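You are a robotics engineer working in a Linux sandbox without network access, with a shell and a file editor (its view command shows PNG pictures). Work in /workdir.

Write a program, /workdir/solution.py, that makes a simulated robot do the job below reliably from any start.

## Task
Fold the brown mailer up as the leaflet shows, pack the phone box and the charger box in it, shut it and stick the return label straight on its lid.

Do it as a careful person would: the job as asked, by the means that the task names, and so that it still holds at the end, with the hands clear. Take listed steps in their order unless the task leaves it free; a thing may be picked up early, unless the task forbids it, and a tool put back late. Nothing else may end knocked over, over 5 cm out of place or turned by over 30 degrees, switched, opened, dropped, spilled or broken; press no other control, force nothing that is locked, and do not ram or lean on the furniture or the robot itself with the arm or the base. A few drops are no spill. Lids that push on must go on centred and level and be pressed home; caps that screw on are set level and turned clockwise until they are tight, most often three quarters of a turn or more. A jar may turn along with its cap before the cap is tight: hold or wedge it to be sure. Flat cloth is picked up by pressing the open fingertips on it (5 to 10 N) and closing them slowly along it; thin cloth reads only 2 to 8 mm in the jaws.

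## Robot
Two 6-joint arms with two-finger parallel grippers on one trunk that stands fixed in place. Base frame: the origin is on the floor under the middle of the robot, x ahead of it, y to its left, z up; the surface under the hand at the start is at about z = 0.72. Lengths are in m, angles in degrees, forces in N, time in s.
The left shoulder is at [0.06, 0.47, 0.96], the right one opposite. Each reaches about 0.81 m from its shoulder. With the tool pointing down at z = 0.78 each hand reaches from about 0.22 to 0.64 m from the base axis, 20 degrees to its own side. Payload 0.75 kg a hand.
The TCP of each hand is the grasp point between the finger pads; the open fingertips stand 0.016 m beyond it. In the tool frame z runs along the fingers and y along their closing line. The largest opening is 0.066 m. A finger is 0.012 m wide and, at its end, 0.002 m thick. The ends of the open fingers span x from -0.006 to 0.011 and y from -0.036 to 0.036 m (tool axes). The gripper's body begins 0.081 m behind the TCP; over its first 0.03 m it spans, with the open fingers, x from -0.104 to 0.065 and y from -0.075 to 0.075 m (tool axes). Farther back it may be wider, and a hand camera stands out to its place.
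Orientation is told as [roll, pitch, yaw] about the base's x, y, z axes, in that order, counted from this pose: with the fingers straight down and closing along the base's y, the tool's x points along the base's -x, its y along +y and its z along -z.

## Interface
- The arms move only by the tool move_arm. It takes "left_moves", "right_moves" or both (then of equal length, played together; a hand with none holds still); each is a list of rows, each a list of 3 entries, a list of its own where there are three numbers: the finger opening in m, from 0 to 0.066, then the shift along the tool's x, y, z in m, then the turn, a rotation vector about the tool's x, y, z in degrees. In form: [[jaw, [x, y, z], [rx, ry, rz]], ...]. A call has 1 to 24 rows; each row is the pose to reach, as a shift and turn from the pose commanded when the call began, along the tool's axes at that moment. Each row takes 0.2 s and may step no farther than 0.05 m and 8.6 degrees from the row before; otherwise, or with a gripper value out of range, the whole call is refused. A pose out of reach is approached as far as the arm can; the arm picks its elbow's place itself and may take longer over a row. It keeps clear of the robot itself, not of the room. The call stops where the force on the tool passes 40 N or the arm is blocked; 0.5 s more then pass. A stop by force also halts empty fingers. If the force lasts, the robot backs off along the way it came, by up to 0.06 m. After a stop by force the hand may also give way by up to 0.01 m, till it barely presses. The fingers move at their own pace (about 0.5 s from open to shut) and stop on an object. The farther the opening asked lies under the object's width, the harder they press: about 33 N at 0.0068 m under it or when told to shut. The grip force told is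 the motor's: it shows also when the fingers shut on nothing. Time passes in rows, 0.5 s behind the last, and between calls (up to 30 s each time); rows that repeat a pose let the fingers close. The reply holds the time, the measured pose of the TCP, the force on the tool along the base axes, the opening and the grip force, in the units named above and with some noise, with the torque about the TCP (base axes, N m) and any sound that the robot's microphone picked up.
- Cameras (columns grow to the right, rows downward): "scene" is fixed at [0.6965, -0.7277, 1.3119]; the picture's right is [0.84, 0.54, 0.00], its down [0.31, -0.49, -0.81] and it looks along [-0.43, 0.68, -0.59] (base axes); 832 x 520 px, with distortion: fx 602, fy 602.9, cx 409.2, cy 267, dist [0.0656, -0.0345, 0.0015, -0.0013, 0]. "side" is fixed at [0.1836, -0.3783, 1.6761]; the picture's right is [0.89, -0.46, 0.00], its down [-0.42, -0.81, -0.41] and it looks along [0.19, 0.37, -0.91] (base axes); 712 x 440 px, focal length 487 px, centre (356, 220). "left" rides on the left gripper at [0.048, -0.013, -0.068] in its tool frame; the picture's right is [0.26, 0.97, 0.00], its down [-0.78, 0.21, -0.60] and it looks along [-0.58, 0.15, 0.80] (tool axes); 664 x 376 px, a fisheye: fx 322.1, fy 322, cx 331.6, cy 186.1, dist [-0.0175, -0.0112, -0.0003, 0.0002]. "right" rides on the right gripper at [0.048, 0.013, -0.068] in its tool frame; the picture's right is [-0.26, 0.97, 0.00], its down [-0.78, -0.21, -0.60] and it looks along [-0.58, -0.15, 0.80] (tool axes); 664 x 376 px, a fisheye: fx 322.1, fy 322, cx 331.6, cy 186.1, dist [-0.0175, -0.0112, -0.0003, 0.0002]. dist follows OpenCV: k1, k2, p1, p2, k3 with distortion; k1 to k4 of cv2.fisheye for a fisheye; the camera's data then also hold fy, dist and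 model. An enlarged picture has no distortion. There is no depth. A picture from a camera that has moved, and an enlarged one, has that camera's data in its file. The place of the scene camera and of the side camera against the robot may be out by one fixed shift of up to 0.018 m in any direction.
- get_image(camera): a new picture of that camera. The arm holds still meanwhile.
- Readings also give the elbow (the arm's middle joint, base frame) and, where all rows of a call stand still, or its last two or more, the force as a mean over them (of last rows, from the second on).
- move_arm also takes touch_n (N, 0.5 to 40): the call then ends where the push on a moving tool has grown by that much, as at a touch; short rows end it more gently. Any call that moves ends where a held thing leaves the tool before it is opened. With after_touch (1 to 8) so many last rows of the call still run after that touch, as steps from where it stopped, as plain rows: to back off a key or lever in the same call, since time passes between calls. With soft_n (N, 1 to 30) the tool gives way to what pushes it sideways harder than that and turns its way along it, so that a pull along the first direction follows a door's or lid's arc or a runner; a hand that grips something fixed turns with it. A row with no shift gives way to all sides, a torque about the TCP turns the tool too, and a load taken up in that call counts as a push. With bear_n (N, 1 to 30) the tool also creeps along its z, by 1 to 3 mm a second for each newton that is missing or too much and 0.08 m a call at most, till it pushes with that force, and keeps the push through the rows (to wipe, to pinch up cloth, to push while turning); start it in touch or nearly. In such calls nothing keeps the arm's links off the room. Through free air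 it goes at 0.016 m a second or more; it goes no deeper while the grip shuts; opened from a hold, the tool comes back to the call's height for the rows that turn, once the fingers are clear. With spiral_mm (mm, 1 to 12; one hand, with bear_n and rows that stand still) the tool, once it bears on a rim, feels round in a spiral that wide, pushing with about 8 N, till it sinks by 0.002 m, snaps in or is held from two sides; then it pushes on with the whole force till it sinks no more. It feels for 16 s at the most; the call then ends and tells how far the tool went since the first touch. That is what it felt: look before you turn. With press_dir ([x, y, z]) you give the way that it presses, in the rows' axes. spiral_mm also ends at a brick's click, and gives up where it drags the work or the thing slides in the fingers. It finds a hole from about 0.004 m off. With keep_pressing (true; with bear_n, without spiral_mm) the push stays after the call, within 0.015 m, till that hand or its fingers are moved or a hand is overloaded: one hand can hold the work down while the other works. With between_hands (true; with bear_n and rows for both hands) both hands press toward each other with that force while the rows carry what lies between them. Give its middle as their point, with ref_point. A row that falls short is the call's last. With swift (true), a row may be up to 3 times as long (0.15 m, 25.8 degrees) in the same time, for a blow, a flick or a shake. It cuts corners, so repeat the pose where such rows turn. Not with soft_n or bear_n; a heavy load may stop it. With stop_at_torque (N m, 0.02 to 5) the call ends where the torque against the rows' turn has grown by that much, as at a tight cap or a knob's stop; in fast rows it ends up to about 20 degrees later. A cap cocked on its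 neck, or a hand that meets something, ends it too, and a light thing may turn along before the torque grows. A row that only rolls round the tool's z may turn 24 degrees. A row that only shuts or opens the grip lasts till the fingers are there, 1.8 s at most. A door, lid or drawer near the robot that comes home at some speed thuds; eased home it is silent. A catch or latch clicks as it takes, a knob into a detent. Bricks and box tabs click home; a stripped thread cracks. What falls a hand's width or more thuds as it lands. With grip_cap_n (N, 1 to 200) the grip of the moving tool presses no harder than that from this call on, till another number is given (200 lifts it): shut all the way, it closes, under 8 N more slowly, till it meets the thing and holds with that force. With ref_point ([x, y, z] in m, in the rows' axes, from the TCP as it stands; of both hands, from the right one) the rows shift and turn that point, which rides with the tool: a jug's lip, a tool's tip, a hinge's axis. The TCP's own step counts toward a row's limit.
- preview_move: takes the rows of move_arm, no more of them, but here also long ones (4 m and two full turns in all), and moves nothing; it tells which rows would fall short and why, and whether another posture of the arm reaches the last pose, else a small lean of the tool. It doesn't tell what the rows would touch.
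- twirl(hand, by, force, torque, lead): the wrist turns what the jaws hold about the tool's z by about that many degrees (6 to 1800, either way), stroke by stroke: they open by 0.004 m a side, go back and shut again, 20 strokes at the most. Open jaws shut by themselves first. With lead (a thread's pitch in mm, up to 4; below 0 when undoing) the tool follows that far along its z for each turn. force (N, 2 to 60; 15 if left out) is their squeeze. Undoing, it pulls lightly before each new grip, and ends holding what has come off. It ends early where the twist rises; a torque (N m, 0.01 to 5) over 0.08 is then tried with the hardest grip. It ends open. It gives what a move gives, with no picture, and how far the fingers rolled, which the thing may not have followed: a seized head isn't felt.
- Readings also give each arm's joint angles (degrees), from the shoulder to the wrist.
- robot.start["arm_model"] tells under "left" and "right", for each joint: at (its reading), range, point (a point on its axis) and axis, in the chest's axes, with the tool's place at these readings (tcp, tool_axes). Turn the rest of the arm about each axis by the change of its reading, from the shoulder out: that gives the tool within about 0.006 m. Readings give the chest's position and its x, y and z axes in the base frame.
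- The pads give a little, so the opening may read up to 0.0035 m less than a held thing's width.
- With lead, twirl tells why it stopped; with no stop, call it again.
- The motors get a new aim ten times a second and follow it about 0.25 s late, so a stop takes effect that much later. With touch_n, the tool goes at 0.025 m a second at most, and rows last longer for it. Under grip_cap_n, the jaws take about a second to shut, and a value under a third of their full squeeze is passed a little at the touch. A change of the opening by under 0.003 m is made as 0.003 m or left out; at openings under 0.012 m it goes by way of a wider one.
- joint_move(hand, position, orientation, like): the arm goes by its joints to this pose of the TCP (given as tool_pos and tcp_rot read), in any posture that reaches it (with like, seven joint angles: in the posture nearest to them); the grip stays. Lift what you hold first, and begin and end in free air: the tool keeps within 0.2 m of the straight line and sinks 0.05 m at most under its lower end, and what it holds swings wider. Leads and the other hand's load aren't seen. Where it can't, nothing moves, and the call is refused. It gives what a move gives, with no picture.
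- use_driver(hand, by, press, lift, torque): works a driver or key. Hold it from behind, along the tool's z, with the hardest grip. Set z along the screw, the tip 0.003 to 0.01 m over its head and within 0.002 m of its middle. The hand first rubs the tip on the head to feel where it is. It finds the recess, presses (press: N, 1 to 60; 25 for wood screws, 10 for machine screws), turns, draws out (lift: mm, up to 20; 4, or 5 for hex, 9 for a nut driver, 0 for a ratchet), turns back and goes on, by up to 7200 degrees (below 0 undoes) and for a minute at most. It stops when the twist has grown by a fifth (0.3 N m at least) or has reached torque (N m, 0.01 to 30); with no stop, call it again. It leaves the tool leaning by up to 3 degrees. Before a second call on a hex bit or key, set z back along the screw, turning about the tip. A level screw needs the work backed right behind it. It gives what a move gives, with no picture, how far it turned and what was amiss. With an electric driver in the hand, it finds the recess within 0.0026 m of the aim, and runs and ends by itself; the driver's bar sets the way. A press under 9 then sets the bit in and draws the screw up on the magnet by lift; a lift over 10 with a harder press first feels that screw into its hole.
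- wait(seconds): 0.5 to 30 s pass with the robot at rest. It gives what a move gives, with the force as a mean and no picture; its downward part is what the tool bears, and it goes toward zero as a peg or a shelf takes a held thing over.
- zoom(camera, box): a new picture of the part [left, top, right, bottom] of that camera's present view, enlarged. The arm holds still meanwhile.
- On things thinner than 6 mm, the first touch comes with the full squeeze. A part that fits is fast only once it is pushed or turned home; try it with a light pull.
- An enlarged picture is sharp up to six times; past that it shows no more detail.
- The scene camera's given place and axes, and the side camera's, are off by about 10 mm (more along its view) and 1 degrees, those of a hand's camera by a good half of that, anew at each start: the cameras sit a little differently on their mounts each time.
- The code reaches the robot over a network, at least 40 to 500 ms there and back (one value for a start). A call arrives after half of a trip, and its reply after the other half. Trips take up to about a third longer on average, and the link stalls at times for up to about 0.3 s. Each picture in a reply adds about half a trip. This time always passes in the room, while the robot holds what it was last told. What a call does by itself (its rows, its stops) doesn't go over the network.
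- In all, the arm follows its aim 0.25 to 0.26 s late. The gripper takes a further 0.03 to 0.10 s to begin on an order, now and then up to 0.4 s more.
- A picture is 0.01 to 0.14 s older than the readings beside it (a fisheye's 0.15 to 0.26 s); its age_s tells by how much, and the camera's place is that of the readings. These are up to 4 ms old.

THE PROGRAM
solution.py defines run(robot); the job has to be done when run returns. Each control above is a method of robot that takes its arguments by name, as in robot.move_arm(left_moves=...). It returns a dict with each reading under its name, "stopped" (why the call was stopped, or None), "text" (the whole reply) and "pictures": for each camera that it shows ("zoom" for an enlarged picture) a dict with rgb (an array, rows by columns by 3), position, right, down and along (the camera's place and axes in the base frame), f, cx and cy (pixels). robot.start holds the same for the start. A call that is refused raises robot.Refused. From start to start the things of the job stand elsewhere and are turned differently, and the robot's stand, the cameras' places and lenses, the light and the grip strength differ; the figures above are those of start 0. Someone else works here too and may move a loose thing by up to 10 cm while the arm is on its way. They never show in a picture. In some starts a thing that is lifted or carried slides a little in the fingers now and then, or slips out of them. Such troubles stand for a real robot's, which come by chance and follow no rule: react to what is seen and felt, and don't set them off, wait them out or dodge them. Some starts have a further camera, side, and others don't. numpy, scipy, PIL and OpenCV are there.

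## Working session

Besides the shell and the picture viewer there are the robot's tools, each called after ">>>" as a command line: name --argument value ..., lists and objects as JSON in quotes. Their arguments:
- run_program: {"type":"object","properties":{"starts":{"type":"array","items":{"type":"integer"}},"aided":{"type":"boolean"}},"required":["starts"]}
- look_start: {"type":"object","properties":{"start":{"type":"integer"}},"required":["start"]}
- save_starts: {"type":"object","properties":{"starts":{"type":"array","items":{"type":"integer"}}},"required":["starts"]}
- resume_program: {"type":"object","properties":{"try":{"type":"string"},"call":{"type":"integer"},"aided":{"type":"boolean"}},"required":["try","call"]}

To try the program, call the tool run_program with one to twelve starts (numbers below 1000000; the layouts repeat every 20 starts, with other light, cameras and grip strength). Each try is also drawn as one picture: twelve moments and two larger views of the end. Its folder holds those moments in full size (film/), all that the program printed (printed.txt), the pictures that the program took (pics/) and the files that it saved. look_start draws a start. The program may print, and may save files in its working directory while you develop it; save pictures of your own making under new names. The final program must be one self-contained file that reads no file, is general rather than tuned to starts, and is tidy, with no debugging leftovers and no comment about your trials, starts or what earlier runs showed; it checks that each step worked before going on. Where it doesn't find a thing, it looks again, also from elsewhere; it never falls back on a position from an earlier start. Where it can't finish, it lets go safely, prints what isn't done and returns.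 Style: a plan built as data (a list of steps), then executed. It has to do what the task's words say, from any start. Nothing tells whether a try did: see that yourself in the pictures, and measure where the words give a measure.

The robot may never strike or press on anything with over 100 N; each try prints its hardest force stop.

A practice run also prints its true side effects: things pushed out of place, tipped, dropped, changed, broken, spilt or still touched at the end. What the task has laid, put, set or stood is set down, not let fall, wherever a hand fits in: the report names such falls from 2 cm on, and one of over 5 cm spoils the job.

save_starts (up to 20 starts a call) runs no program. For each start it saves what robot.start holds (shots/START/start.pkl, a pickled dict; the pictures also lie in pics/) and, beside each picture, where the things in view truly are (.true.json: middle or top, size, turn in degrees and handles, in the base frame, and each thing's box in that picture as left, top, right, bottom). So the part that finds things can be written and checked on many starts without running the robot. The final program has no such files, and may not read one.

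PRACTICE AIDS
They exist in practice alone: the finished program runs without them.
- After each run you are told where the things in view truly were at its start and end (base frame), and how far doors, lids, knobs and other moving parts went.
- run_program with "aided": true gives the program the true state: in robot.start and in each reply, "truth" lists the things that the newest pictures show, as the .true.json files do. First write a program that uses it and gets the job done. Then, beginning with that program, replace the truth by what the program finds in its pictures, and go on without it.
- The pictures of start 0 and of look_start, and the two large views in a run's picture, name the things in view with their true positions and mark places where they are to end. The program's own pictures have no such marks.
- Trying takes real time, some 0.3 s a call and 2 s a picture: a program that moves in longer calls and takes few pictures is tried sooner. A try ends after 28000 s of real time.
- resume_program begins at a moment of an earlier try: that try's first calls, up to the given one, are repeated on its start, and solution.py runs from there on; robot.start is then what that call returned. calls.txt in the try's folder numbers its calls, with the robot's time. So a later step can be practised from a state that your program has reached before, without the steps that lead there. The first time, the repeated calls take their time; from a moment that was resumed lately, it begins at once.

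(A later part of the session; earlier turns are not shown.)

```bash
cd /workdir/src; cat e_calib.py f_strokes.py
```

```text
# ---------------------------------------------------------------- calibration on the flat blank

EXPECTED_ERROR = np.r_[[0.006] * 3, [0.012] * 6, 0.02, 0.02, 0.04, [0.002] * 3, [0.0015] * 3, [0.002] * 3]
# Fingertips, the azimuth that the hand points toward, its tilt and its roll.
SURVEY = (((0.34, 0.25, 0.89), -90, 0, 0), ((0.29, 0.05, 0.90), 0, 0, 0), ((0.33, 0.10, 0.85), -20, -12, -40),
          ((0.40, 0.13, 0.85), -70, 15, -70), ((0.33, 0.17, 0.85), -90, 0, 0), ((0.33, 0.08, 0.82), -90, 25, 25),
          ((0.32, 0.06, 0.83), -50, 30, 150), ((0.30, 0.06, 0.82), -30, 25, 20))


def survey_poses(side, y):
    for (x, out, z), azimuth, tilt, roll in SURVEY:
        R = rz(rad(azimuth * side)) @ ry(-rad(tilt)) @ DOWN @ rz(rad(roll * side))
        yield at_tip([x, out * side + y * (0.5 if y * side < 0 else 1), z], R)


def calibrate(arms, sightings, box):
    """Fit both arms' errors and the blank's pose to (view, camera pose on the blank) pairs.

    Returns the blank's pose and the miss (m) that is left for each view.
    """
    def unpack(x):
        return pose(box[:3, 3] + x[:3], rz(x[3]) @ box[:3, :3]), {1: x[4:25], -1: x[25:]}

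    def misses(x):
        at, calibration = unpack(x)
        errors = [inv(at @ seen) @ view.pose(calibration[view.arm.side]) for view, seen in sightings]
        return np.array([np.r_[apply(E, UP / 10) - UP / 10, 0.15 * rotvec(E[:3, :3])] for E in errors])

    scale = np.r_[[0.003] * 4, EXPECTED_ERROR, EXPECTED_ERROR]
    x = least_squares(lambda x: np.r_[misses(x).ravel() / 0.0004, x[2] / 0.003, x[4:] / scale[4:]],
                      np.zeros(len(scale)), loss='soft_l1', f_scale=2.5, x_scale=scale, max_nfev=15).x
    at, calibration = unpack(x)
    for side, arm in arms.items():
        arm.calibration = calibration[side]
    return at, np.abs(misses(x)).max(1)


# ---------------------------------------------------------------- strokes

class Way:
    """A waypoint of the left hand in the mailer's frame; the right hand takes its mirror image.

    The tip of one finger (1 or -1; 0 for the middle between them) lies at p when the fingers
    are jaw apart. grip is the opening asked for, and push the force that the tip is to exert.
    """

    def __init__(self, p, R, jaw=0, finger=0, grip=None, push=(0, 0, 0)):
        self.p, self.R, self.jaw, self.finger = np.array(p, float), R, jaw, finger
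        self.grip, self.push = jaw if grip is None else grip, push

    def but(self, shift=(0, 0, 0), back=0, jaw=None, **changes):
        """The same waypoint without its push, shifted, drawn back along the fingers or otherwise changed."""
        way = Way(self.p + shift - back * self.R[:, 2], self.R, self.jaw, self.finger, self.grip)
        if jaw is not None:
            way.jaw = way.grip = jaw
        vars(way).update(changes)
        return way

    def offset(self, side):
        return TIP + [0, side * self.finger * (self.jaw / 2 + 1) / 1e3, 0]

    def pose(self, side):
        M = np.diag([1., side, 1.])
        return at_tip(M @ self.p / 1e3, M @ self.R @ M, self.offset(side))


Move = namedtuple('Move', 'who verb ways options')
OWN, OTHER, BOTH = (1,), (-1,), (1, -1)
LOOKOUT = Way((0, 250, 170), lean(0, 0, 270), 66)
BYPASS = 245                                # a box in the hand passes the wings this far to the left
HOLD_FLAT = {'front': Way((35, 25, 2.8), lean(0, 25, 90), 50), 'back': Way((0, 207, 2.8), lean(0, 9, 90), 50)}
HOLD_BASE = Way((-12, 25, 3.2), lean(-4, 22, 200))
HOLD_WALL = Way((-15, 95.5, 61.5), lean(0, 36))


def move(verb, *ways, who=OWN, **options):
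    return [Move(who, verb, ways, options)]


def perch(way):
    """Where a hand turns to a waypoint's orientation, clear of everything."""
    return Way((-15, 195, 145), way.R, way.grip)


def reach(*ways, who=OWN, flip=False):
    return (move('turn', perch(ways[0]), who=who, flip=flip)
            + move('go', *ways, who=who, step=25, hold=1) + move('settle', who=who))


def leave(*ways, who=OWN):
    return move('go', *ways, perch(ways[-1]), who=who, step=30) + move('relax', who=who)


def press(way, force, who=OWN):
    return (reach(way.but((0, 10, 95)), way.but((0, 0, 7)), who=who)
            + move('go', way, way.but(push=(0, 0, -force)), who=who, step=4, hold=1))


def release(way, who=OWN):
    return move('go', way, way.but((0, 0, 12)), who=who, step=10) + leave(way.but((0, 10, 95)), who=who)


def held(stroke, hold, force):
    """A stroke during which the other hand holds the mailer down."""
    return stroke[:1] + press(hold, force, OTHER) + stroke[1:] + release(hold, OTHER)


def on_panel(name, point, **angles):
    """A point of the flat blank, and its panel's axes, with the mailer folded to these angles."""
    frame = fold(angles)[name]
    return apply(frame, point), frame[:3, :3]


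def tow_by_notches(slope):
    """Slide the flat blank with a fingertip in each notch between the back ears and the wings."""
    mouth, deep = Way((122, 123, 0), lean(0, slope, 270)), Way((116.5, 102, 0), lean(0, slope, 270), push=(0, -3, -3))
    return (press(mouth, 3, BOTH) + move('go', deep, who=BOTH, step=4, hold=1)
            + move('tow', deep, who=BOTH, step=4, turn=1.5, hold=1) + move('settle', who=BOTH)
            + move('relax', who=BOTH) + release(deep.but((1, 4, 3)), BOTH))


def tow_by_wall(angle, slope):
    """Slide the mailer by its front wall."""
    p, R = on_panel('front', (-100, 45, 0), front=angle)
    free = Way(p, R @ tool((-np.cos(rad(slope)), np.sin(rad(slope)), 0), UP), 30)
    grip = free.but(jaw=0)
    return (reach(free.but(back=70), free.but(back=22)) + move('go', free, step=8, hold=1) + move('go', grip, hold=4)
            + move('feel', least=0.5, most=6) + move('tow', grip.but((0, 0, 2)), step=7, turn=2, hold=1)
            + move('settle') + move('go', free, hold=3) + leave(free.but(back=70)))


def tow_by_sides(slope):
    """Slide the folded mailer between both hands."""
    free = Way((0, 116, 25), lean(0, slope, 270), 50)
    grip = free.but((0, -12, 0), push=(0, -7, 0))
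    return (reach(free.but((0, 25, 85)), free, who=BOTH) + move('go', grip, who=BOTH, step=4, hold=1)
            + move('tow', grip, who=BOTH, step=5, turn=1.5, hold=1)
            + move('go', free, who=BOTH, step=6) + leave(free.but((0, 25, 85)), who=BOTH))


def tow_options(angles):
    """The (stroke, side) options for towing the mailer as it is folded, the best one first."""
    if angles['lid'] > 30:
        return [(tow_by_sides(slope), 1) for slope in (25, 35)]
    if angles['front'] > 60:
        return [(tow_by_wall(angles['front'], slope), side) for slope in (8, 24) for side in (1, -1)]
    return [(tow_by_notches(slope), 1) for slope in (6, 18)]


def pinch_stroke(u, edge, top=30, spin=0):
    """One fingertip bears on the card while the other takes a flap by its edge and raises it."""
    finger = 1 if spin else -1
    ways = [Way((u, edge - 62, CARD), lean(0, -a, spin), 61 - 5 * (a / 50) ** 2, finger, push=(0, 0, -9))
            for a in (-2.4, 0, 3, 7, 12, 18, 24, 30, 36) if a <= top]
    end = ways[-1].but(jaw=66)
    return (press(ways[0].but(jaw=66), 9) + move('pinch', *ways)
            + move('go', end.but((0, 0, 12)), step=5, grip_cap_n=200) + leave(end.but((0, 15, 90))))


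# The wall's angle, its ear's bend, and how far the hand is turned toward the wall's top.
WALL_KEYS = {'front': ((45, 36, 26), (70, 20, 42), (90, 0, 47), (105, -7, 47), (120, -13, 47),
                       (135, -18, 47), (152, -26, 47), (164, -33, 47)),
             'back': ((45, 26, 24), (70, 12, 30), (90, 0, 30), (105, -5, 30), (120, -12, 30),
                      (135, -19, 30), (152, -28, 30))}


def ear_grip(wall, angle, bend, turn):
    sign = 1 if wall == 'back' else -1
    wrist = np.array([sign * np.sin(rad(turn)), np.cos(rad(turn)), 0])
    p, R = on_panel(wall + '_earL', np.array([sign * 86, 120, -2.4]) - 6 * wrist,
                    **{wall: angle, wall + '_earL': bend})
    return Way(p, R @ tool(wrist, -UP), 3, 1, grip=0, push=(0, 0, min(0, 90 - angle) / 15))


def take_flat_wall(wall, turn):
    """Slide a finger under a wall's raised ear, grip the ear and start the wall upward."""
    grip = ear_grip(wall, 0, 46, turn)
    out = unit(-grip.R[:, 2] * [1, 1, 0])
    under = [Way(grip.p * [1, 1, 0] + out * d + UP * z, grip.R, 66, 1) for d, z in ((43, 4.5), (35, 2.5), (5, 4))]
    rising = ear_grip(wall, 20, 44 if wall == 'front' else 39, turn + (WALL_KEYS[wall][0][2] - turn) / 3)
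    return (reach(under[0].but((0, 0, 60)), under[0], flip=wall == 'back') + move('go', *under[1:], step=8)
            + move('go', grip.but(grip=3), step=5) + move('go', grip, hold=3) + move('feel', least=0.5, most=6),
            move('go', rising, *[ear_grip(wall, *key) for key in WALL_KEYS[wall][:2]], step=8, turn=5))


def take_standing_wall(wall, angle, bend):
    """Grip the ear of a wall that is part of the way up."""
    grip = ear_grip(wall, angle, bend, WALL_KEYS[wall][1][2])
    open_ = grip.but(jaw=36, finger=0)
    return (reach(open_.but(back=50), open_, flip=wall == 'back') + move('go', grip, hold=4)
            + move('feel', least=0.5, most=6), [])


def wall_stroke(wall, take, rise):
    """Take a wall by its ear, bend it well past upright and let the crease set."""
    over = [ear_grip(wall, *key) for key in WALL_KEYS[wall][2:]]
    free = over[0].but(jaw=30, finger=0)
    return held(take + rise + move('go', *over, step=8, turn=5, hold=2) + move('dwell', seconds=30)
                + move('go', *over[-2::-1], step=8, turn=6) + move('go', free, hold=2) + leave(free.but(back=50)),
                HOLD_FLAT[wall], 12)


# The sweeping fingertip (u, v, z) and the opening, on the way in and on the way out.
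EAR_KEYS = {'back': (((60, 131, 26, 8), (41, 127, 29, 22), (28, 116, 33, 38), (22, 100, 37, 47), (23, 86, 33, 47),
                      (30, 74, 26, 35), (40, 66, 22, 24), (47, 65, 21, 16)),
                     ((43, 65, 21, 16), (37, 66, 22, 21), (27, 74, 24, 29), (21, 84, 26, 32), (21, 94, 28, 46))),
            'front': (((62, 131, 22, 8), (41, 127, 26, 22), (28, 116, 31, 38), (22, 100, 36, 48), (23, 86, 33, 48),
                       (30, 74, 26, 33), (41, 67, 22, 18), (48, 65, 22, 11)),
                      ((41, 65, 22, 11), (34, 67, 22, 18), (26, 74, 24, 26), (21, 84, 26, 31), (21, 94, 28, 46)))}


def ear_stroke(wall, angle, bend):
    """One finger sweeps an ear round and squeezes it to its wall; the other backs the wall."""
    sign = 1 if wall == 'back' else -1
    corner = on_panel(wall + '_earL', (sign * 100, 146.5, 0), **{wall: angle, wall + '_earL': min(bend, 0)})[0]

    def way(u, v, z, jaw, slant=0.):
        wrist = (slant - 0.24, 0.8, 0.55) if wall == 'back' else (slant, 0.7, 0.7)
        return Way((sign * u, v, z), tool(wrist, np.array([1., 0, 0])), jaw, -sign)

    inward, outward = EAR_KEYS[wall]
    first = way(max(abs(corner[0]), 58) + 23, 134, 28, 4, 0.16)
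    return (reach(first.but(back=50), first, flip=True)
            + move('go', way(*inward[0], 0.07), *[way(*key) for key in inward[1:]], step=10, hold=2)
            + move('go', *[way(*key) for key in outward], step=12) + leave(way(*outward[-1]).but(back=70)))


# The rolling fingertip (v, z), the hand's lean, the opening, and the force outward and downward.
ROLL_KEYS = {'over': ((172, 64, 42, 54, 0, 0), (145, 60, 42, 54, 0, 0), (117, 73, 42, 54, 0, 0), (89, 74, 38, 54, 0, 2)),
             'crease': ((81, 66, 30, 50, 0, 6), (80, 56, 22, 44, 0, 9)),
             'down': ((73, 54, 20, 42, 0, 4), (67, 46, 15, 38, 0, 4), (67, 34, 10, 32, 0, 5), (71, 23, 3, 30, 1, 2),
                      (80, 21, -2, 26, 3, -4))}


def side_stroke():
    """Lift a side from underneath, roll its inner wall over, and squeeze and draw it into the slots."""
    u, R = -28, lean(8, 45, 180)
    under = [Way((u, v, z), R, 50, -1) for v, z in ((232, 4.5), (226, 2.5), (206, 4))]
    lift = [Way((u, 98 + r * np.cos(rad(a)), r * np.sin(rad(a))), R, 50, -1)
            for a, r in ((15, 105), (35, 103), (55, 102), (75, 100), (95, 97), (112, 92), (122, 88))]
    over, crease, down = ([Way((u, v, z), lean(9, slope, 180), jaw, 1, push=(0, out, -force))
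                           for v, z, slope, jaw, out, force in keys] for keys in ROLL_KEYS.values())

    def squeeze(slope, z, force, grip=0):
        return Way((u, 90, z), lean(9, slope, 180), 8.4, 1, grip=grip, push=(0, 0, -force))

    free = Way((u, 78, 19), lean(9, 0, 180), 36, 1)
    return (reach(under[0].but((0, 0, 60)), under[0], flip=True) + move('go', *under[1:], step=5)
            + move('go', *lift, step=15, hold=1) + move('go', *lift[-2:2:-1], step=20)
            + move('go', lift[3].but(back=50), over[0].but(back=10), over[0], hold=1) + move('go', *over[1:], step=10)
            + move('go', *crease, step=5, hold=1) + move('dwell', seconds=10)
            + move('go', *down, step=6, hold=1) + move('go', squeeze(1, 23, -4), step=4, hold=3)
            + move('rock', squeeze(-2, 24, -2, 24), squeeze(-2, 25, -3), squeeze(7, 25, -3), squeeze(1, 24, -2), width=9.6)
            + move('go', squeeze(-2, 18, 9), hold=3, grip_cap_n=10) + move('go', squeeze(-2, 18, 9, 12), hold=2)
            + move('go', free, step=4, hold=2, grip_cap_n=200)
            + leave(free.but((0, 0, 75)), free.but((0, 40, 100), R=R)))


def seat_stroke(force=25):
    """Press on a rolled wall so that its tabs click home."""
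    way = Way((-24, 89.5, 62), lean(-6, 3, 270))
    return press(way, force) + move('dwell', seconds=1) + release(way)


def pick_ways(R):
    """In a frame under a box's middle: where the hand's camera sees the box, and where the hand grips it."""
    return Way(18 * UP - R @ (-47, 0, 99), R, 66), Way((0, 0, 4 + 33 * abs(R[2, 1])), R, 66)


def holding(width):
    return move('feel', least=width - 6, most=width + 4)


def pick_stroke(R, width):
    """Grip a box that lies on the table, and lift it."""
    above, way = pick_ways(R)
    return (move('go', above, way.but((0, 0, 30)), step=20, hold=1) + move('settle') + move('go', way, step=8, hold=1)
            + move('arrive', within=11) + move('settle') + move('go', way.but(grip=0), hold=4) + holding(width)
            + move('go', way.but((0, 0, 30), grip=0), above.but(grip=0), step=15, hold=1) + holding(width))


def return_stroke(R, beside):
    """Set the box in the hand back where it was taken from."""
    above, way = pick_ways(R)
    return (move('turn', beside.but(grip=0), flip=False) + move('go', above.but(grip=0), way.but((0, 0, 30), grip=0))
            + move('go', way.but((0, 0, 2), grip=0), step=6, hold=1) + move('go', way, hold=3)
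            + move('go', way.but((0, 0, 30)), above, beside))


def put_stroke(way):
    """Set the box in the hand down inside the mailer."""
    beside, above = (way.but(p=np.array(p, float)) for p in ((-30, BYPASS, 110), (-20, 0, 110)))
    opening = way.jaw + 6
    free = way.but(jaw=opening)
    return (move('turn', beside, flip=False) + holding(way.jaw) + move('go', above, way.but(back=65), step=15, hold=1)
            + move('arrive', within=14) + move('settle') + holding(way.jaw)
            + move('go', way.but(back=12), step=8, hold=1) + move('arrive', within=14) + move('settle')
            + move('go', way, step=3, hold=1) + move('go', free, hold=3) + move('go', free.but(back=60), step=10)
            + move('go', above.but(jaw=opening), beside.but(jaw=opening), step=30) + move('relax'))


# For each box: where it is put, gripped across its width or, turned by a quarter, across its length.
PUTS = {'phone': [Way((8, 0, 10), lean(-12, 0, 270), 58, grip=0)],
        'charger': [Way((-3, 0, 25), lean(-5, 0, 270), 40, grip=0), Way((2, 0, 26), lean(-9, 0, 270), 56, grip=0)]}


def wing_grip(lid, wing, jaw=3, grip=0):
    p, R = on_panel('wingL', (195.3, 115.2, 0), back=88, lid=lid, wingL=wing)
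    return Way(p, R @ tool((np.cos(rad(8)), np.sin(rad(8)), 0), -UP), jaw, grip=grip)


def on_lid(lid, R, r=92, v=20):
    return Way(on_panel('lid', (115.3 + r, v, -2.5), back=91, lid=lid)[0], R)


def wing_stroke(lid=0, left=0, right=0):
    """Fold both wings in, and lower the lid until the side walls hold them."""
    off, downward = wing_grip(48, 93, 16, 16), [on_lid(a, lean(8, 28, 270)) for a in (48, 58, 68, 78, 88)]

    def take(who, wing):
        open_ = wing_grip(lid, wing, 50, 50)
        return (move('turn', open_.but((0, 25, 0), back=90), who=who, flip=False)
                + move('go', open_.but(back=30), open_, who=who, step=15, hold=1) + move('settle', who=who)
                + move('go', wing_grip(lid, wing), who=who, hold=5) + move('feel', who=who, least=0.5, most=6))

    def let_go(who):
        return (move('go', off, who=who, hold=2) + move('go', off.but(back=25), who=who, step=10)
                + move('go', off.but((0, 25, 50), back=25), who=who, step=20) + move('relax', who=who))

    inward = [wing_grip(0, a) for a in range(16, 97, 16) if a > min(left, right, 90)]
    return (take(OWN, left) + take(OTHER, right) + move('go', *inward, who=BOTH, step=8, turn=6, hold=1)
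            + move('go', *[wing_grip(a, 96) for a in range(8, 49, 8)], who=BOTH, step=8, turn=4, hold=2)
            + let_go(OWN) + move('go', downward[0].but((5, 90, 60)), downward[0].but((15, 0, 15)), step=20, hold=1)
            + move('go', downward[0], step=6, hold=1) + let_go(OTHER)
            + move('go', off.but((0, 110, 60), back=25), who=OTHER) + press(HOLD_WALL, 15, OTHER)
            + move('go', *downward[1:], downward[-1].but(push=(0, 0, -4)), step=6, hold=2) + move('dwell', seconds=5)
            + move('go', downward[3], downward[1], step=8) + leave(downward[1].but((0, 10, 60)))
            + release(HOLD_WALL, OTHER))


def tuck_grip(lid, tuck, jaw=3, grip=0):
    p, R = on_panel('tuck', (253.1, 72, 0), back=91, lid=lid, tuck=tuck)
    return Way(p, R @ tool((0, 1, 0), UP), jaw, grip=grip)


def crease_stroke(lid=65, tuck=0, dwell=8):
    """Take the tuck flap from the side and bend it past square."""
    open_, free = tuck_grip(lid, tuck, 44, 44), tuck_grip(44, 62, 14, 14)
    keys = [key for key in ((54, 22), (44, 45), (37, 68), (34, 90), (34, 110)) if key[1] > tuck + 10]
    return (reach(open_.but((0, 0, 25), back=70), open_.but(back=30), open_, flip=True)
            + move('go', tuck_grip(lid, tuck), hold=5) + move('feel', least=0.5, most=6)
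            + move('go', *[tuck_grip(*key) for key in keys], step=6, turn=5, hold=1) + move('dwell', seconds=dwell)
            + move('go', tuck_grip(40, 80), tuck_grip(44, 62), step=6, turn=5) + move('go', free, hold=3)
            + move('go', free.but(back=25), step=8) + leave(free.but((0, 0, 25), back=70)))


def corner_grip(lid, tuck, jaw, s, inward, down, v=-42):
    """One fingertip on the tuck flap, s from its crease, and the other on the lid."""
    p = on_panel('tuck', (225.1 + s, v, -2.5), back=91, lid=lid, tuck=tuck)[0]
    hinge = on_lid(lid, DOWN, 0, v).p
    d = unit(on_lid(lid, DOWN, 50, v).p - hinge)
    foot = (p - hinge) @ d
    q = hinge + d * (foot - np.sqrt(jaw ** 2 - norm(p - hinge) ** 2 + foot ** 2))
    return Way(p, lean(-deg(np.arctan2(q[2] - p[2], q[0] - p[0])), 24, 270), jaw, -1, push=(inward, 0, -down))


def tuck_stroke():
    """Squeeze the tuck flap under the lid and steer its edge in behind the front wall."""
    ways = [corner_grip(*key) for key in (
        (46, 58, 66, 40, 0, 0), (50, 76, 66, 42, 0.5, 0), (52, 92, 62, 42, 1, 0), (53, 108, 56, 40, 1.5, 0),
        (53, 122, 50, 38, 2, 0), (59, 119, 48, 33, 1.5, 1), (65, 114, 48, 28, 1, 2), (70, 108, 50, 24, 1, 4),
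        (76, 101, 52, 19, 0, 5))]
    free = ways[-1].but((-8, 0, 3), jaw=66)
    return (reach(ways[0].but((0, 60, 50)), ways[0].but((0, 0, 15)))
            + move('go', *ways[:5], step=5, turn=4, hold=2) + move('settle')
            + move('go', *ways[5:], step=4, turn=3, hold=2) + move('relax')
            + move('go', free, step=5, hold=1) + leave(free.but((0, 0, 55)), free.but((0, 80, 65))))


def shut_stroke(force=15):
    """Press the lid down."""
    ways = [on_lid(a, lean(0, 14, 270), v=0) for a in (66, 70, 80, 89)]
    return (reach(ways[0].but((0, 20, 55)), ways[0].but((0, 0, 15))) + move('go', *ways[1:], step=5, hold=1)
            + move('go', ways[-1].but(push=(0, 0, -force)), hold=3) + release(ways[-1]))


def label_grip(p, turn, slope, jaw):
    """The label's near end, at p, between fingers that lie one above the other.

    The hand is turned from the label's axis by turn, and then holds it nearer to that side.
    """
    R = ry(rad(slope)) @ rx(rad(max(0, turn - 60) / 3)) @ tool((-np.cos(rad(turn)), np.sin(rad(turn)), 0), -UP)
    return Way(np.add(p, (0, turn / 4.5, 0)), R, jaw)


def aside(way, distance):
    """A waypoint drawn back, on the level, from the label."""
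    return way.but(-distance * unit(way.R[:, 2] * [1, 1, 0]))


def peel_stroke(turn, slope, flip):
    """Take the label by the end that overhangs the feeder, in a frame under the label's middle."""
    way = label_grip((-31, 0, 74), turn, slope, 28)
    before = aside(way, 26).but((0, 0, 4))
    return (move('turn', before.but((0, 0, 80)), flip=flip) + move('go', before, step=15, hold=1) + move('settle')
            + move('go', way, step=8, hold=1) + move('settle') + move('go', way.but(jaw=0), hold=5)
            + move('go', way.but((0, 0, 25), jaw=0), step=5) + move('go', way.but((0, 0, 95), jaw=0), step=15))


def stick_stroke(turn, flip, v=22):
    """Lay the label on the lid, far end first; the other hand pins it while the fingers slide out."""
    ways = [label_grip((u, v, 61 + max(z, turn / 4.5)), turn, slope, 0) for u, z, slope in (
        (-15, 75, 38), (-15, 50, 38), (-19, 40, 37), (-24, 28, 35), (-28, 16, 33), (-30, 10, 32))]
    pin, free = Way((22, -v, 61), lean(12, 25, 270)), ways[-1].but(jaw=10)
    return (move('turn', ways[0].but((0, 0, 25)), flip=flip) + move('go', *ways[:2], step=12, hold=1) + move('settle')
            + move('go', *ways[2:], step=4, hold=1) + press(pin, 9, OTHER) + move('go', free, hold=4)
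            + move('go', aside(free, 24), step=3, hold=1) + move('go', aside(free, 28).but((0, 0, 70)), step=15)
            + release(pin, OTHER))


def smooth_stroke(v=22):
    """Dab the label down all over with both fingertips."""
    dabs = [Way((0, v + across, 61), lean(0, 15, 270), jaw) for jaw, across in ((18, 15), (18, -15), (58, -15), (58, 15))]
    stroke = reach(dabs[0].but((0, 0, 60)), dabs[0].but((0, 0, 8)))
    for dab in dabs:
        stroke += move('go', dab.but((0, 0, 8)), dab, dab.but(push=(0, 0, -10)), step=6, hold=2)
        stroke += move('go', dab, dab.but((0, 0, 10)), step=8)
    return stroke + leave(dabs[-1].but((0, 0, 70)))
```

```bash
cd /workdir/src; cat g_room.py
```

```text
# ---------------------------------------------------------------- room for the strokes

# Solids of the hand, from (x0, x1, y0, y1) at one distance behind the fingertips to the next.
FINGER = (((-2.5, 7.5, 0, 2), 0), ((-9, 14, 1.5, 11.5), 25), ((-22, 25, 4.5, 31), 75), ((-22, 25, 6, 41), 97))
HAND_BODY = ((((-20, 20, -62, 62), 95), ((-20, 20, -62, 62), 115)),
             (((-32, 32, -32, 32), 115), ((-32, 32, -32, 32), 240)),
             (((-110, -60, -22, 22), 110), ((-110, -25, -22, 22), 155)),
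             (((35, 65, -30, 30), 82), ((25, 65, -30, 30), 115)))
PLATFORM_X, PLATFORM_TOP = 0.183, 122       # the robot's own stand
FAR_X = 0.615                               # the work stays on this side of the leaflets
RIGHT_Y = -0.27                             # and on this side of the bench's right part
CARD_ALLOWANCE = 10                         # the card may come this much nearer to a thing than a hand
CELL, CELLS = 5, 241


def skin(sections, step=9):
    """Points on the surface of a solid, in the tool frame (mm)."""
    points = []
    for (a, near), (b, far) in zip(sections, sections[1:]):
        for t in np.linspace(0, 1, int((far - near) / step) + 2):
            x0, x1, y0, y1 = np.add(a, t * np.subtract(b, a))
            corners = np.array([(x0, y0), (x1, y0), (x1, y1), (x0, y1)])
            ring = np.r_[along(corners, step)[0], np.c_[corners, np.zeros(4)]]
            points.append(ring + [0, 0, 16 - near - t * (far - near)])
    return np.vstack(points)


FINGER_SKIN, BODY_SKIN = skin(FINGER), np.vstack([skin(part) for part in HAND_BODY])


def hand_points(T, jaw):
    finger = FINGER_SKIN + [0, jaw / 2, 0]
    return apply(T, np.vstack([finger, finger * [1, -1, 1], BODY_SKIN]) / 1e3)


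def card_points(angles):
    frames = fold(angles)
    return np.vstack([apply(frames[name], along(panel.outline, 8)[0]) for name, panel in PANELS.items()])


class Thing(namedtuple('Thing', 'pose size')):
    """A block: the pose of its top's middle, and its length, width and height."""

    def rim(self):
        outline = apply(self.pose, along(rectangle(*self.size[:2]), 0.012, 0)[0])
        return np.r_[outline, self.pose[None, :3, 3]][:, :2]

    def height(self):
        return (self.pose[2, 3] - TABLE) * 1e3


class Sweep:
    """The space that a stroke takes up, in the mailer's frame, and the arms' ways through it."""

    def __init__(self, stroke, side, *shapes):
        self.card = np.vstack([np.zeros((0, 3))] + [card_points(angles) for angles in shapes])
        self.legs, points, commanded = [], [], []
        for hand in (1, -1):
            last = None
            for who, verb, ways, options in stroke:
                if hand * side not in who:
                    continue
                if verb == 'turn' or not self.legs:
                    last = None
                    self.legs.append((hand, options.get('flip', False), []))
                for way in ways:
                    T = way.pose(hand)
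                    count = int(max(np.divide(apart(last[0], T), (0.012, 8)))) + 1 if last else 1
                    for t in np.arange(1, count + 1) / count:
                        at, jaw = (blend(last[0], T, t), last[1] + t * (way.jaw - last[1])) if last else (T, way.jaw)
                        points.append(hand_points(at, jaw) * 1e3)
                        commanded.append(points[-1] + UP * way.push[2])
                        if t == 1 or round(t * count) % 3 == 0:
                            self.legs[-1][2].append(at)
                    last = T, way.jaw
        self.points, self.maps = np.vstack(points), {}
        everything = np.r_[self.card, self.points]
        raised = np.vstack(commanded + [self.card[self.card[:, 2] > 70] + (CARD_ALLOWANCE, 0, 0)])
        self.hulls = [cv2.convexHull(np.float32(np.r_[p[p[:, 2] < height, :2], [[0, 0]]]))[:, 0]
                      for p, height in ((raised, PLATFORM_TOP), (everything, 80), (everything, 18))]

    def distances(self, height):
        """A map of the distance (mm) to the nearest swept point below a height."""
        height = round(height)
        if height not in self.maps:
            maps = []
            for points in (self.card, self.points):
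                cells = np.clip(points[points[:, 2] < height, :2] / CELL + CELLS / 2, 0, CELLS - 1).astype(int)
                taken = np.zeros((CELLS, CELLS), np.uint8)
                taken[cells[:, 0], cells[:, 1]] = 1
                taken = cv2.morphologyEx(taken, cv2.MORPH_CLOSE, np.ones((3, 3), np.uint8))
                for outline in cv2.findContours(taken, cv2.RETR_EXTERNAL, cv2.CHAIN_APPROX_SIMPLE)[0]:
                    cv2.fillPoly(taken, [outline], 1)
                outside, inside = (cv2.distanceTransform(m, cv2.DIST_L2, 5) for m in (1 - taken, taken))
                maps.append((np.minimum(outside, CELLS) - inside - 0.5) * CELL)
            self.maps[height] = np.minimum(maps[0] + CARD_ALLOWANCE, maps[1])
        return self.maps[height]

    def clearance(self, places, things):
        """The gap (mm) to the nearest thing for each place (x, y, yaw) of the mailer."""
        x, y, c, s = places[:, :1], places[:, 1:2], np.cos(places[:, 2:]), np.sin(places[:, 2:])
        gap = np.full(len(places), 99.)
        for thing in things:
            dx, dy = thing.rim()[:, 0] - x, thing.rim()[:, 1] - y
            u, v = (np.clip(w * 1e3 / CELL + CELLS / 2, 0, CELLS - 1).astype(int)
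                    for w in (c * dx + s * dy, c * dy - s * dx))
            gap = np.minimum(gap, self.distances(thing.height() + 9)[u, v].min(1))
        return gap

    def margins(self, places, bounds):
        """The gaps (mm) left to the robot's stand, to the far limit, and to the right and left bounds."""
        def extent(hull, axis):
            yaw = places[:, 2:] - axis * np.pi / 2
            return places[:, axis, None] * 1e3 + np.cos(yaw) * hull[:, 0] - np.sin(yaw) * hull[:, 1]

        return np.c_[extent(self.hulls[0], 0).min(1) - PLATFORM_X * 1e3, FAR_X * 1e3 - extent(self.hulls[1], 0).max(1),
                     extent(self.hulls[2], 1).min(1) - bounds[0] * 1e3, (bounds[1] - places[:, 1]) * 1e3 - 110]

    def leeway(self, place, arms):
        """The least leeway (degrees) of the arms' joints with the mailer at this place."""
        box, least = planar(*place), 99
        for hand, flip, poses in self.legs:
            q = postures(hand, box @ poses[0])[flip]
            to_read = inv(arms[hand].error(q)) @ box
            for T in poses:
                q = ik(hand, to_read @ T, q)
                least = min(least, leeway(q))
            if least < 0:
                break
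        return least


PLACES = np.array([(x, y, rad(yaw)) for x in np.arange(0.27, 0.451, 0.005)
                   for y in np.arange(-0.16, 0.241, 0.01) for yaw in range(-24, 25, 4)])


def span(places, place):
    """How far places lie from another, in mm, a degree counting as two."""
    return norm((places - place) * (1e3, 1e3, 2 * deg(1)), axis=-1)


def shortfall(value, wanted):
    """A cost that begins where a margin is less than wanted, and rises steeply once none is left."""
    return np.maximum(wanted - value, 0) + 10 * np.maximum(-value, 0)


class Planner:
    """Chooses where on the table the mailer lies for a stroke, and how it is towed there."""

    def __init__(self, arms, things, bounds, errand=None):
        """errand holds the points that a hand passes when it fetches something."""
        self.arms, self.things, self.bounds = arms, things, bounds
        self.errand = None if errand is None else cKDTree(errand)

    def crowding(self, sweep, places):
        return (2 * shortfall(sweep.clearance(places, self.things), 22)
                + shortfall(sweep.margins(places, self.bounds), 6) @ (3, 1, 1, 1))

    def strain(self, sweep, place):
        cost = 4 * shortfall(sweep.leeway(place, self.arms), 7)
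        if self.errand:
            cost += 6 * shortfall(self.errand.query(apply(planar(*place), sweep.card / 1e3))[0].min() * 1e3 - 8, 18)
        return cost

    def cost(self, sweep, place, ideal):
        return self.crowding(sweep, place[None])[0] + self.strain(sweep, place) + 0.15 * span(place, ideal)

    def tow(self, tows, start, end):
        """The cost and the index of the best way to tow the mailer from start to end."""
        path = np.linspace(start, end, 8)
        costs = []
        for sweep in tows:
            margins = sweep.margins(path, self.bounds)
            gaps = np.c_[sweep.clearance(path, self.things) - 12, margins[:, 1:]]
            costs.append(3 * np.maximum(np.minimum(gaps[0], 0) - gaps.min(0), 0).sum()
                         + 3 * shortfall(margins[:, 0].min(), 2)
                         + 4 * shortfall(min(sweep.leeway(place, self.arms) for place in (start, end)), 3))
            if costs[-1] == 0:
                break
        return min(costs), int(np.argmin(costs))

    def best(self, sweeps, tows, now, ideal, fee, handicap):
        """The cheapest (index of the sweep, place, index of the tow, if any).

        A tow costs a fee, and each sweep a handicap more than the one before.
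        """
        best = min((self.cost(sweep, now, ideal) + handicap * k, k, now, None) for k, sweep in enumerate(sweeps))
        travel = 0.15 * span(PLACES, ideal) + 0.04 * span(PLACES, now) + fee
        for k, sweep in enumerate(sweeps):
            costs = self.crowding(sweep, PLACES) + travel + handicap * k
            tried = []
            for i in np.argsort(costs):
                if costs[i] >= best[0] or len(tried) > 400:
                    break
                if any(span(PLACES[i], place) < min(excess / 4, 30) for place, excess in tried):
                    continue
                cost = costs[i] + self.strain(sweep, PLACES[i])
                if cost < best[0]:
                    extra, tow = self.tow(tows, now, PLACES[i])
                    cost += extra
                    if cost < best[0]:
                        best = cost, k, PLACES[i], tow
                tried.append((PLACES[i], cost - best[0]))
        return best[1:]
```

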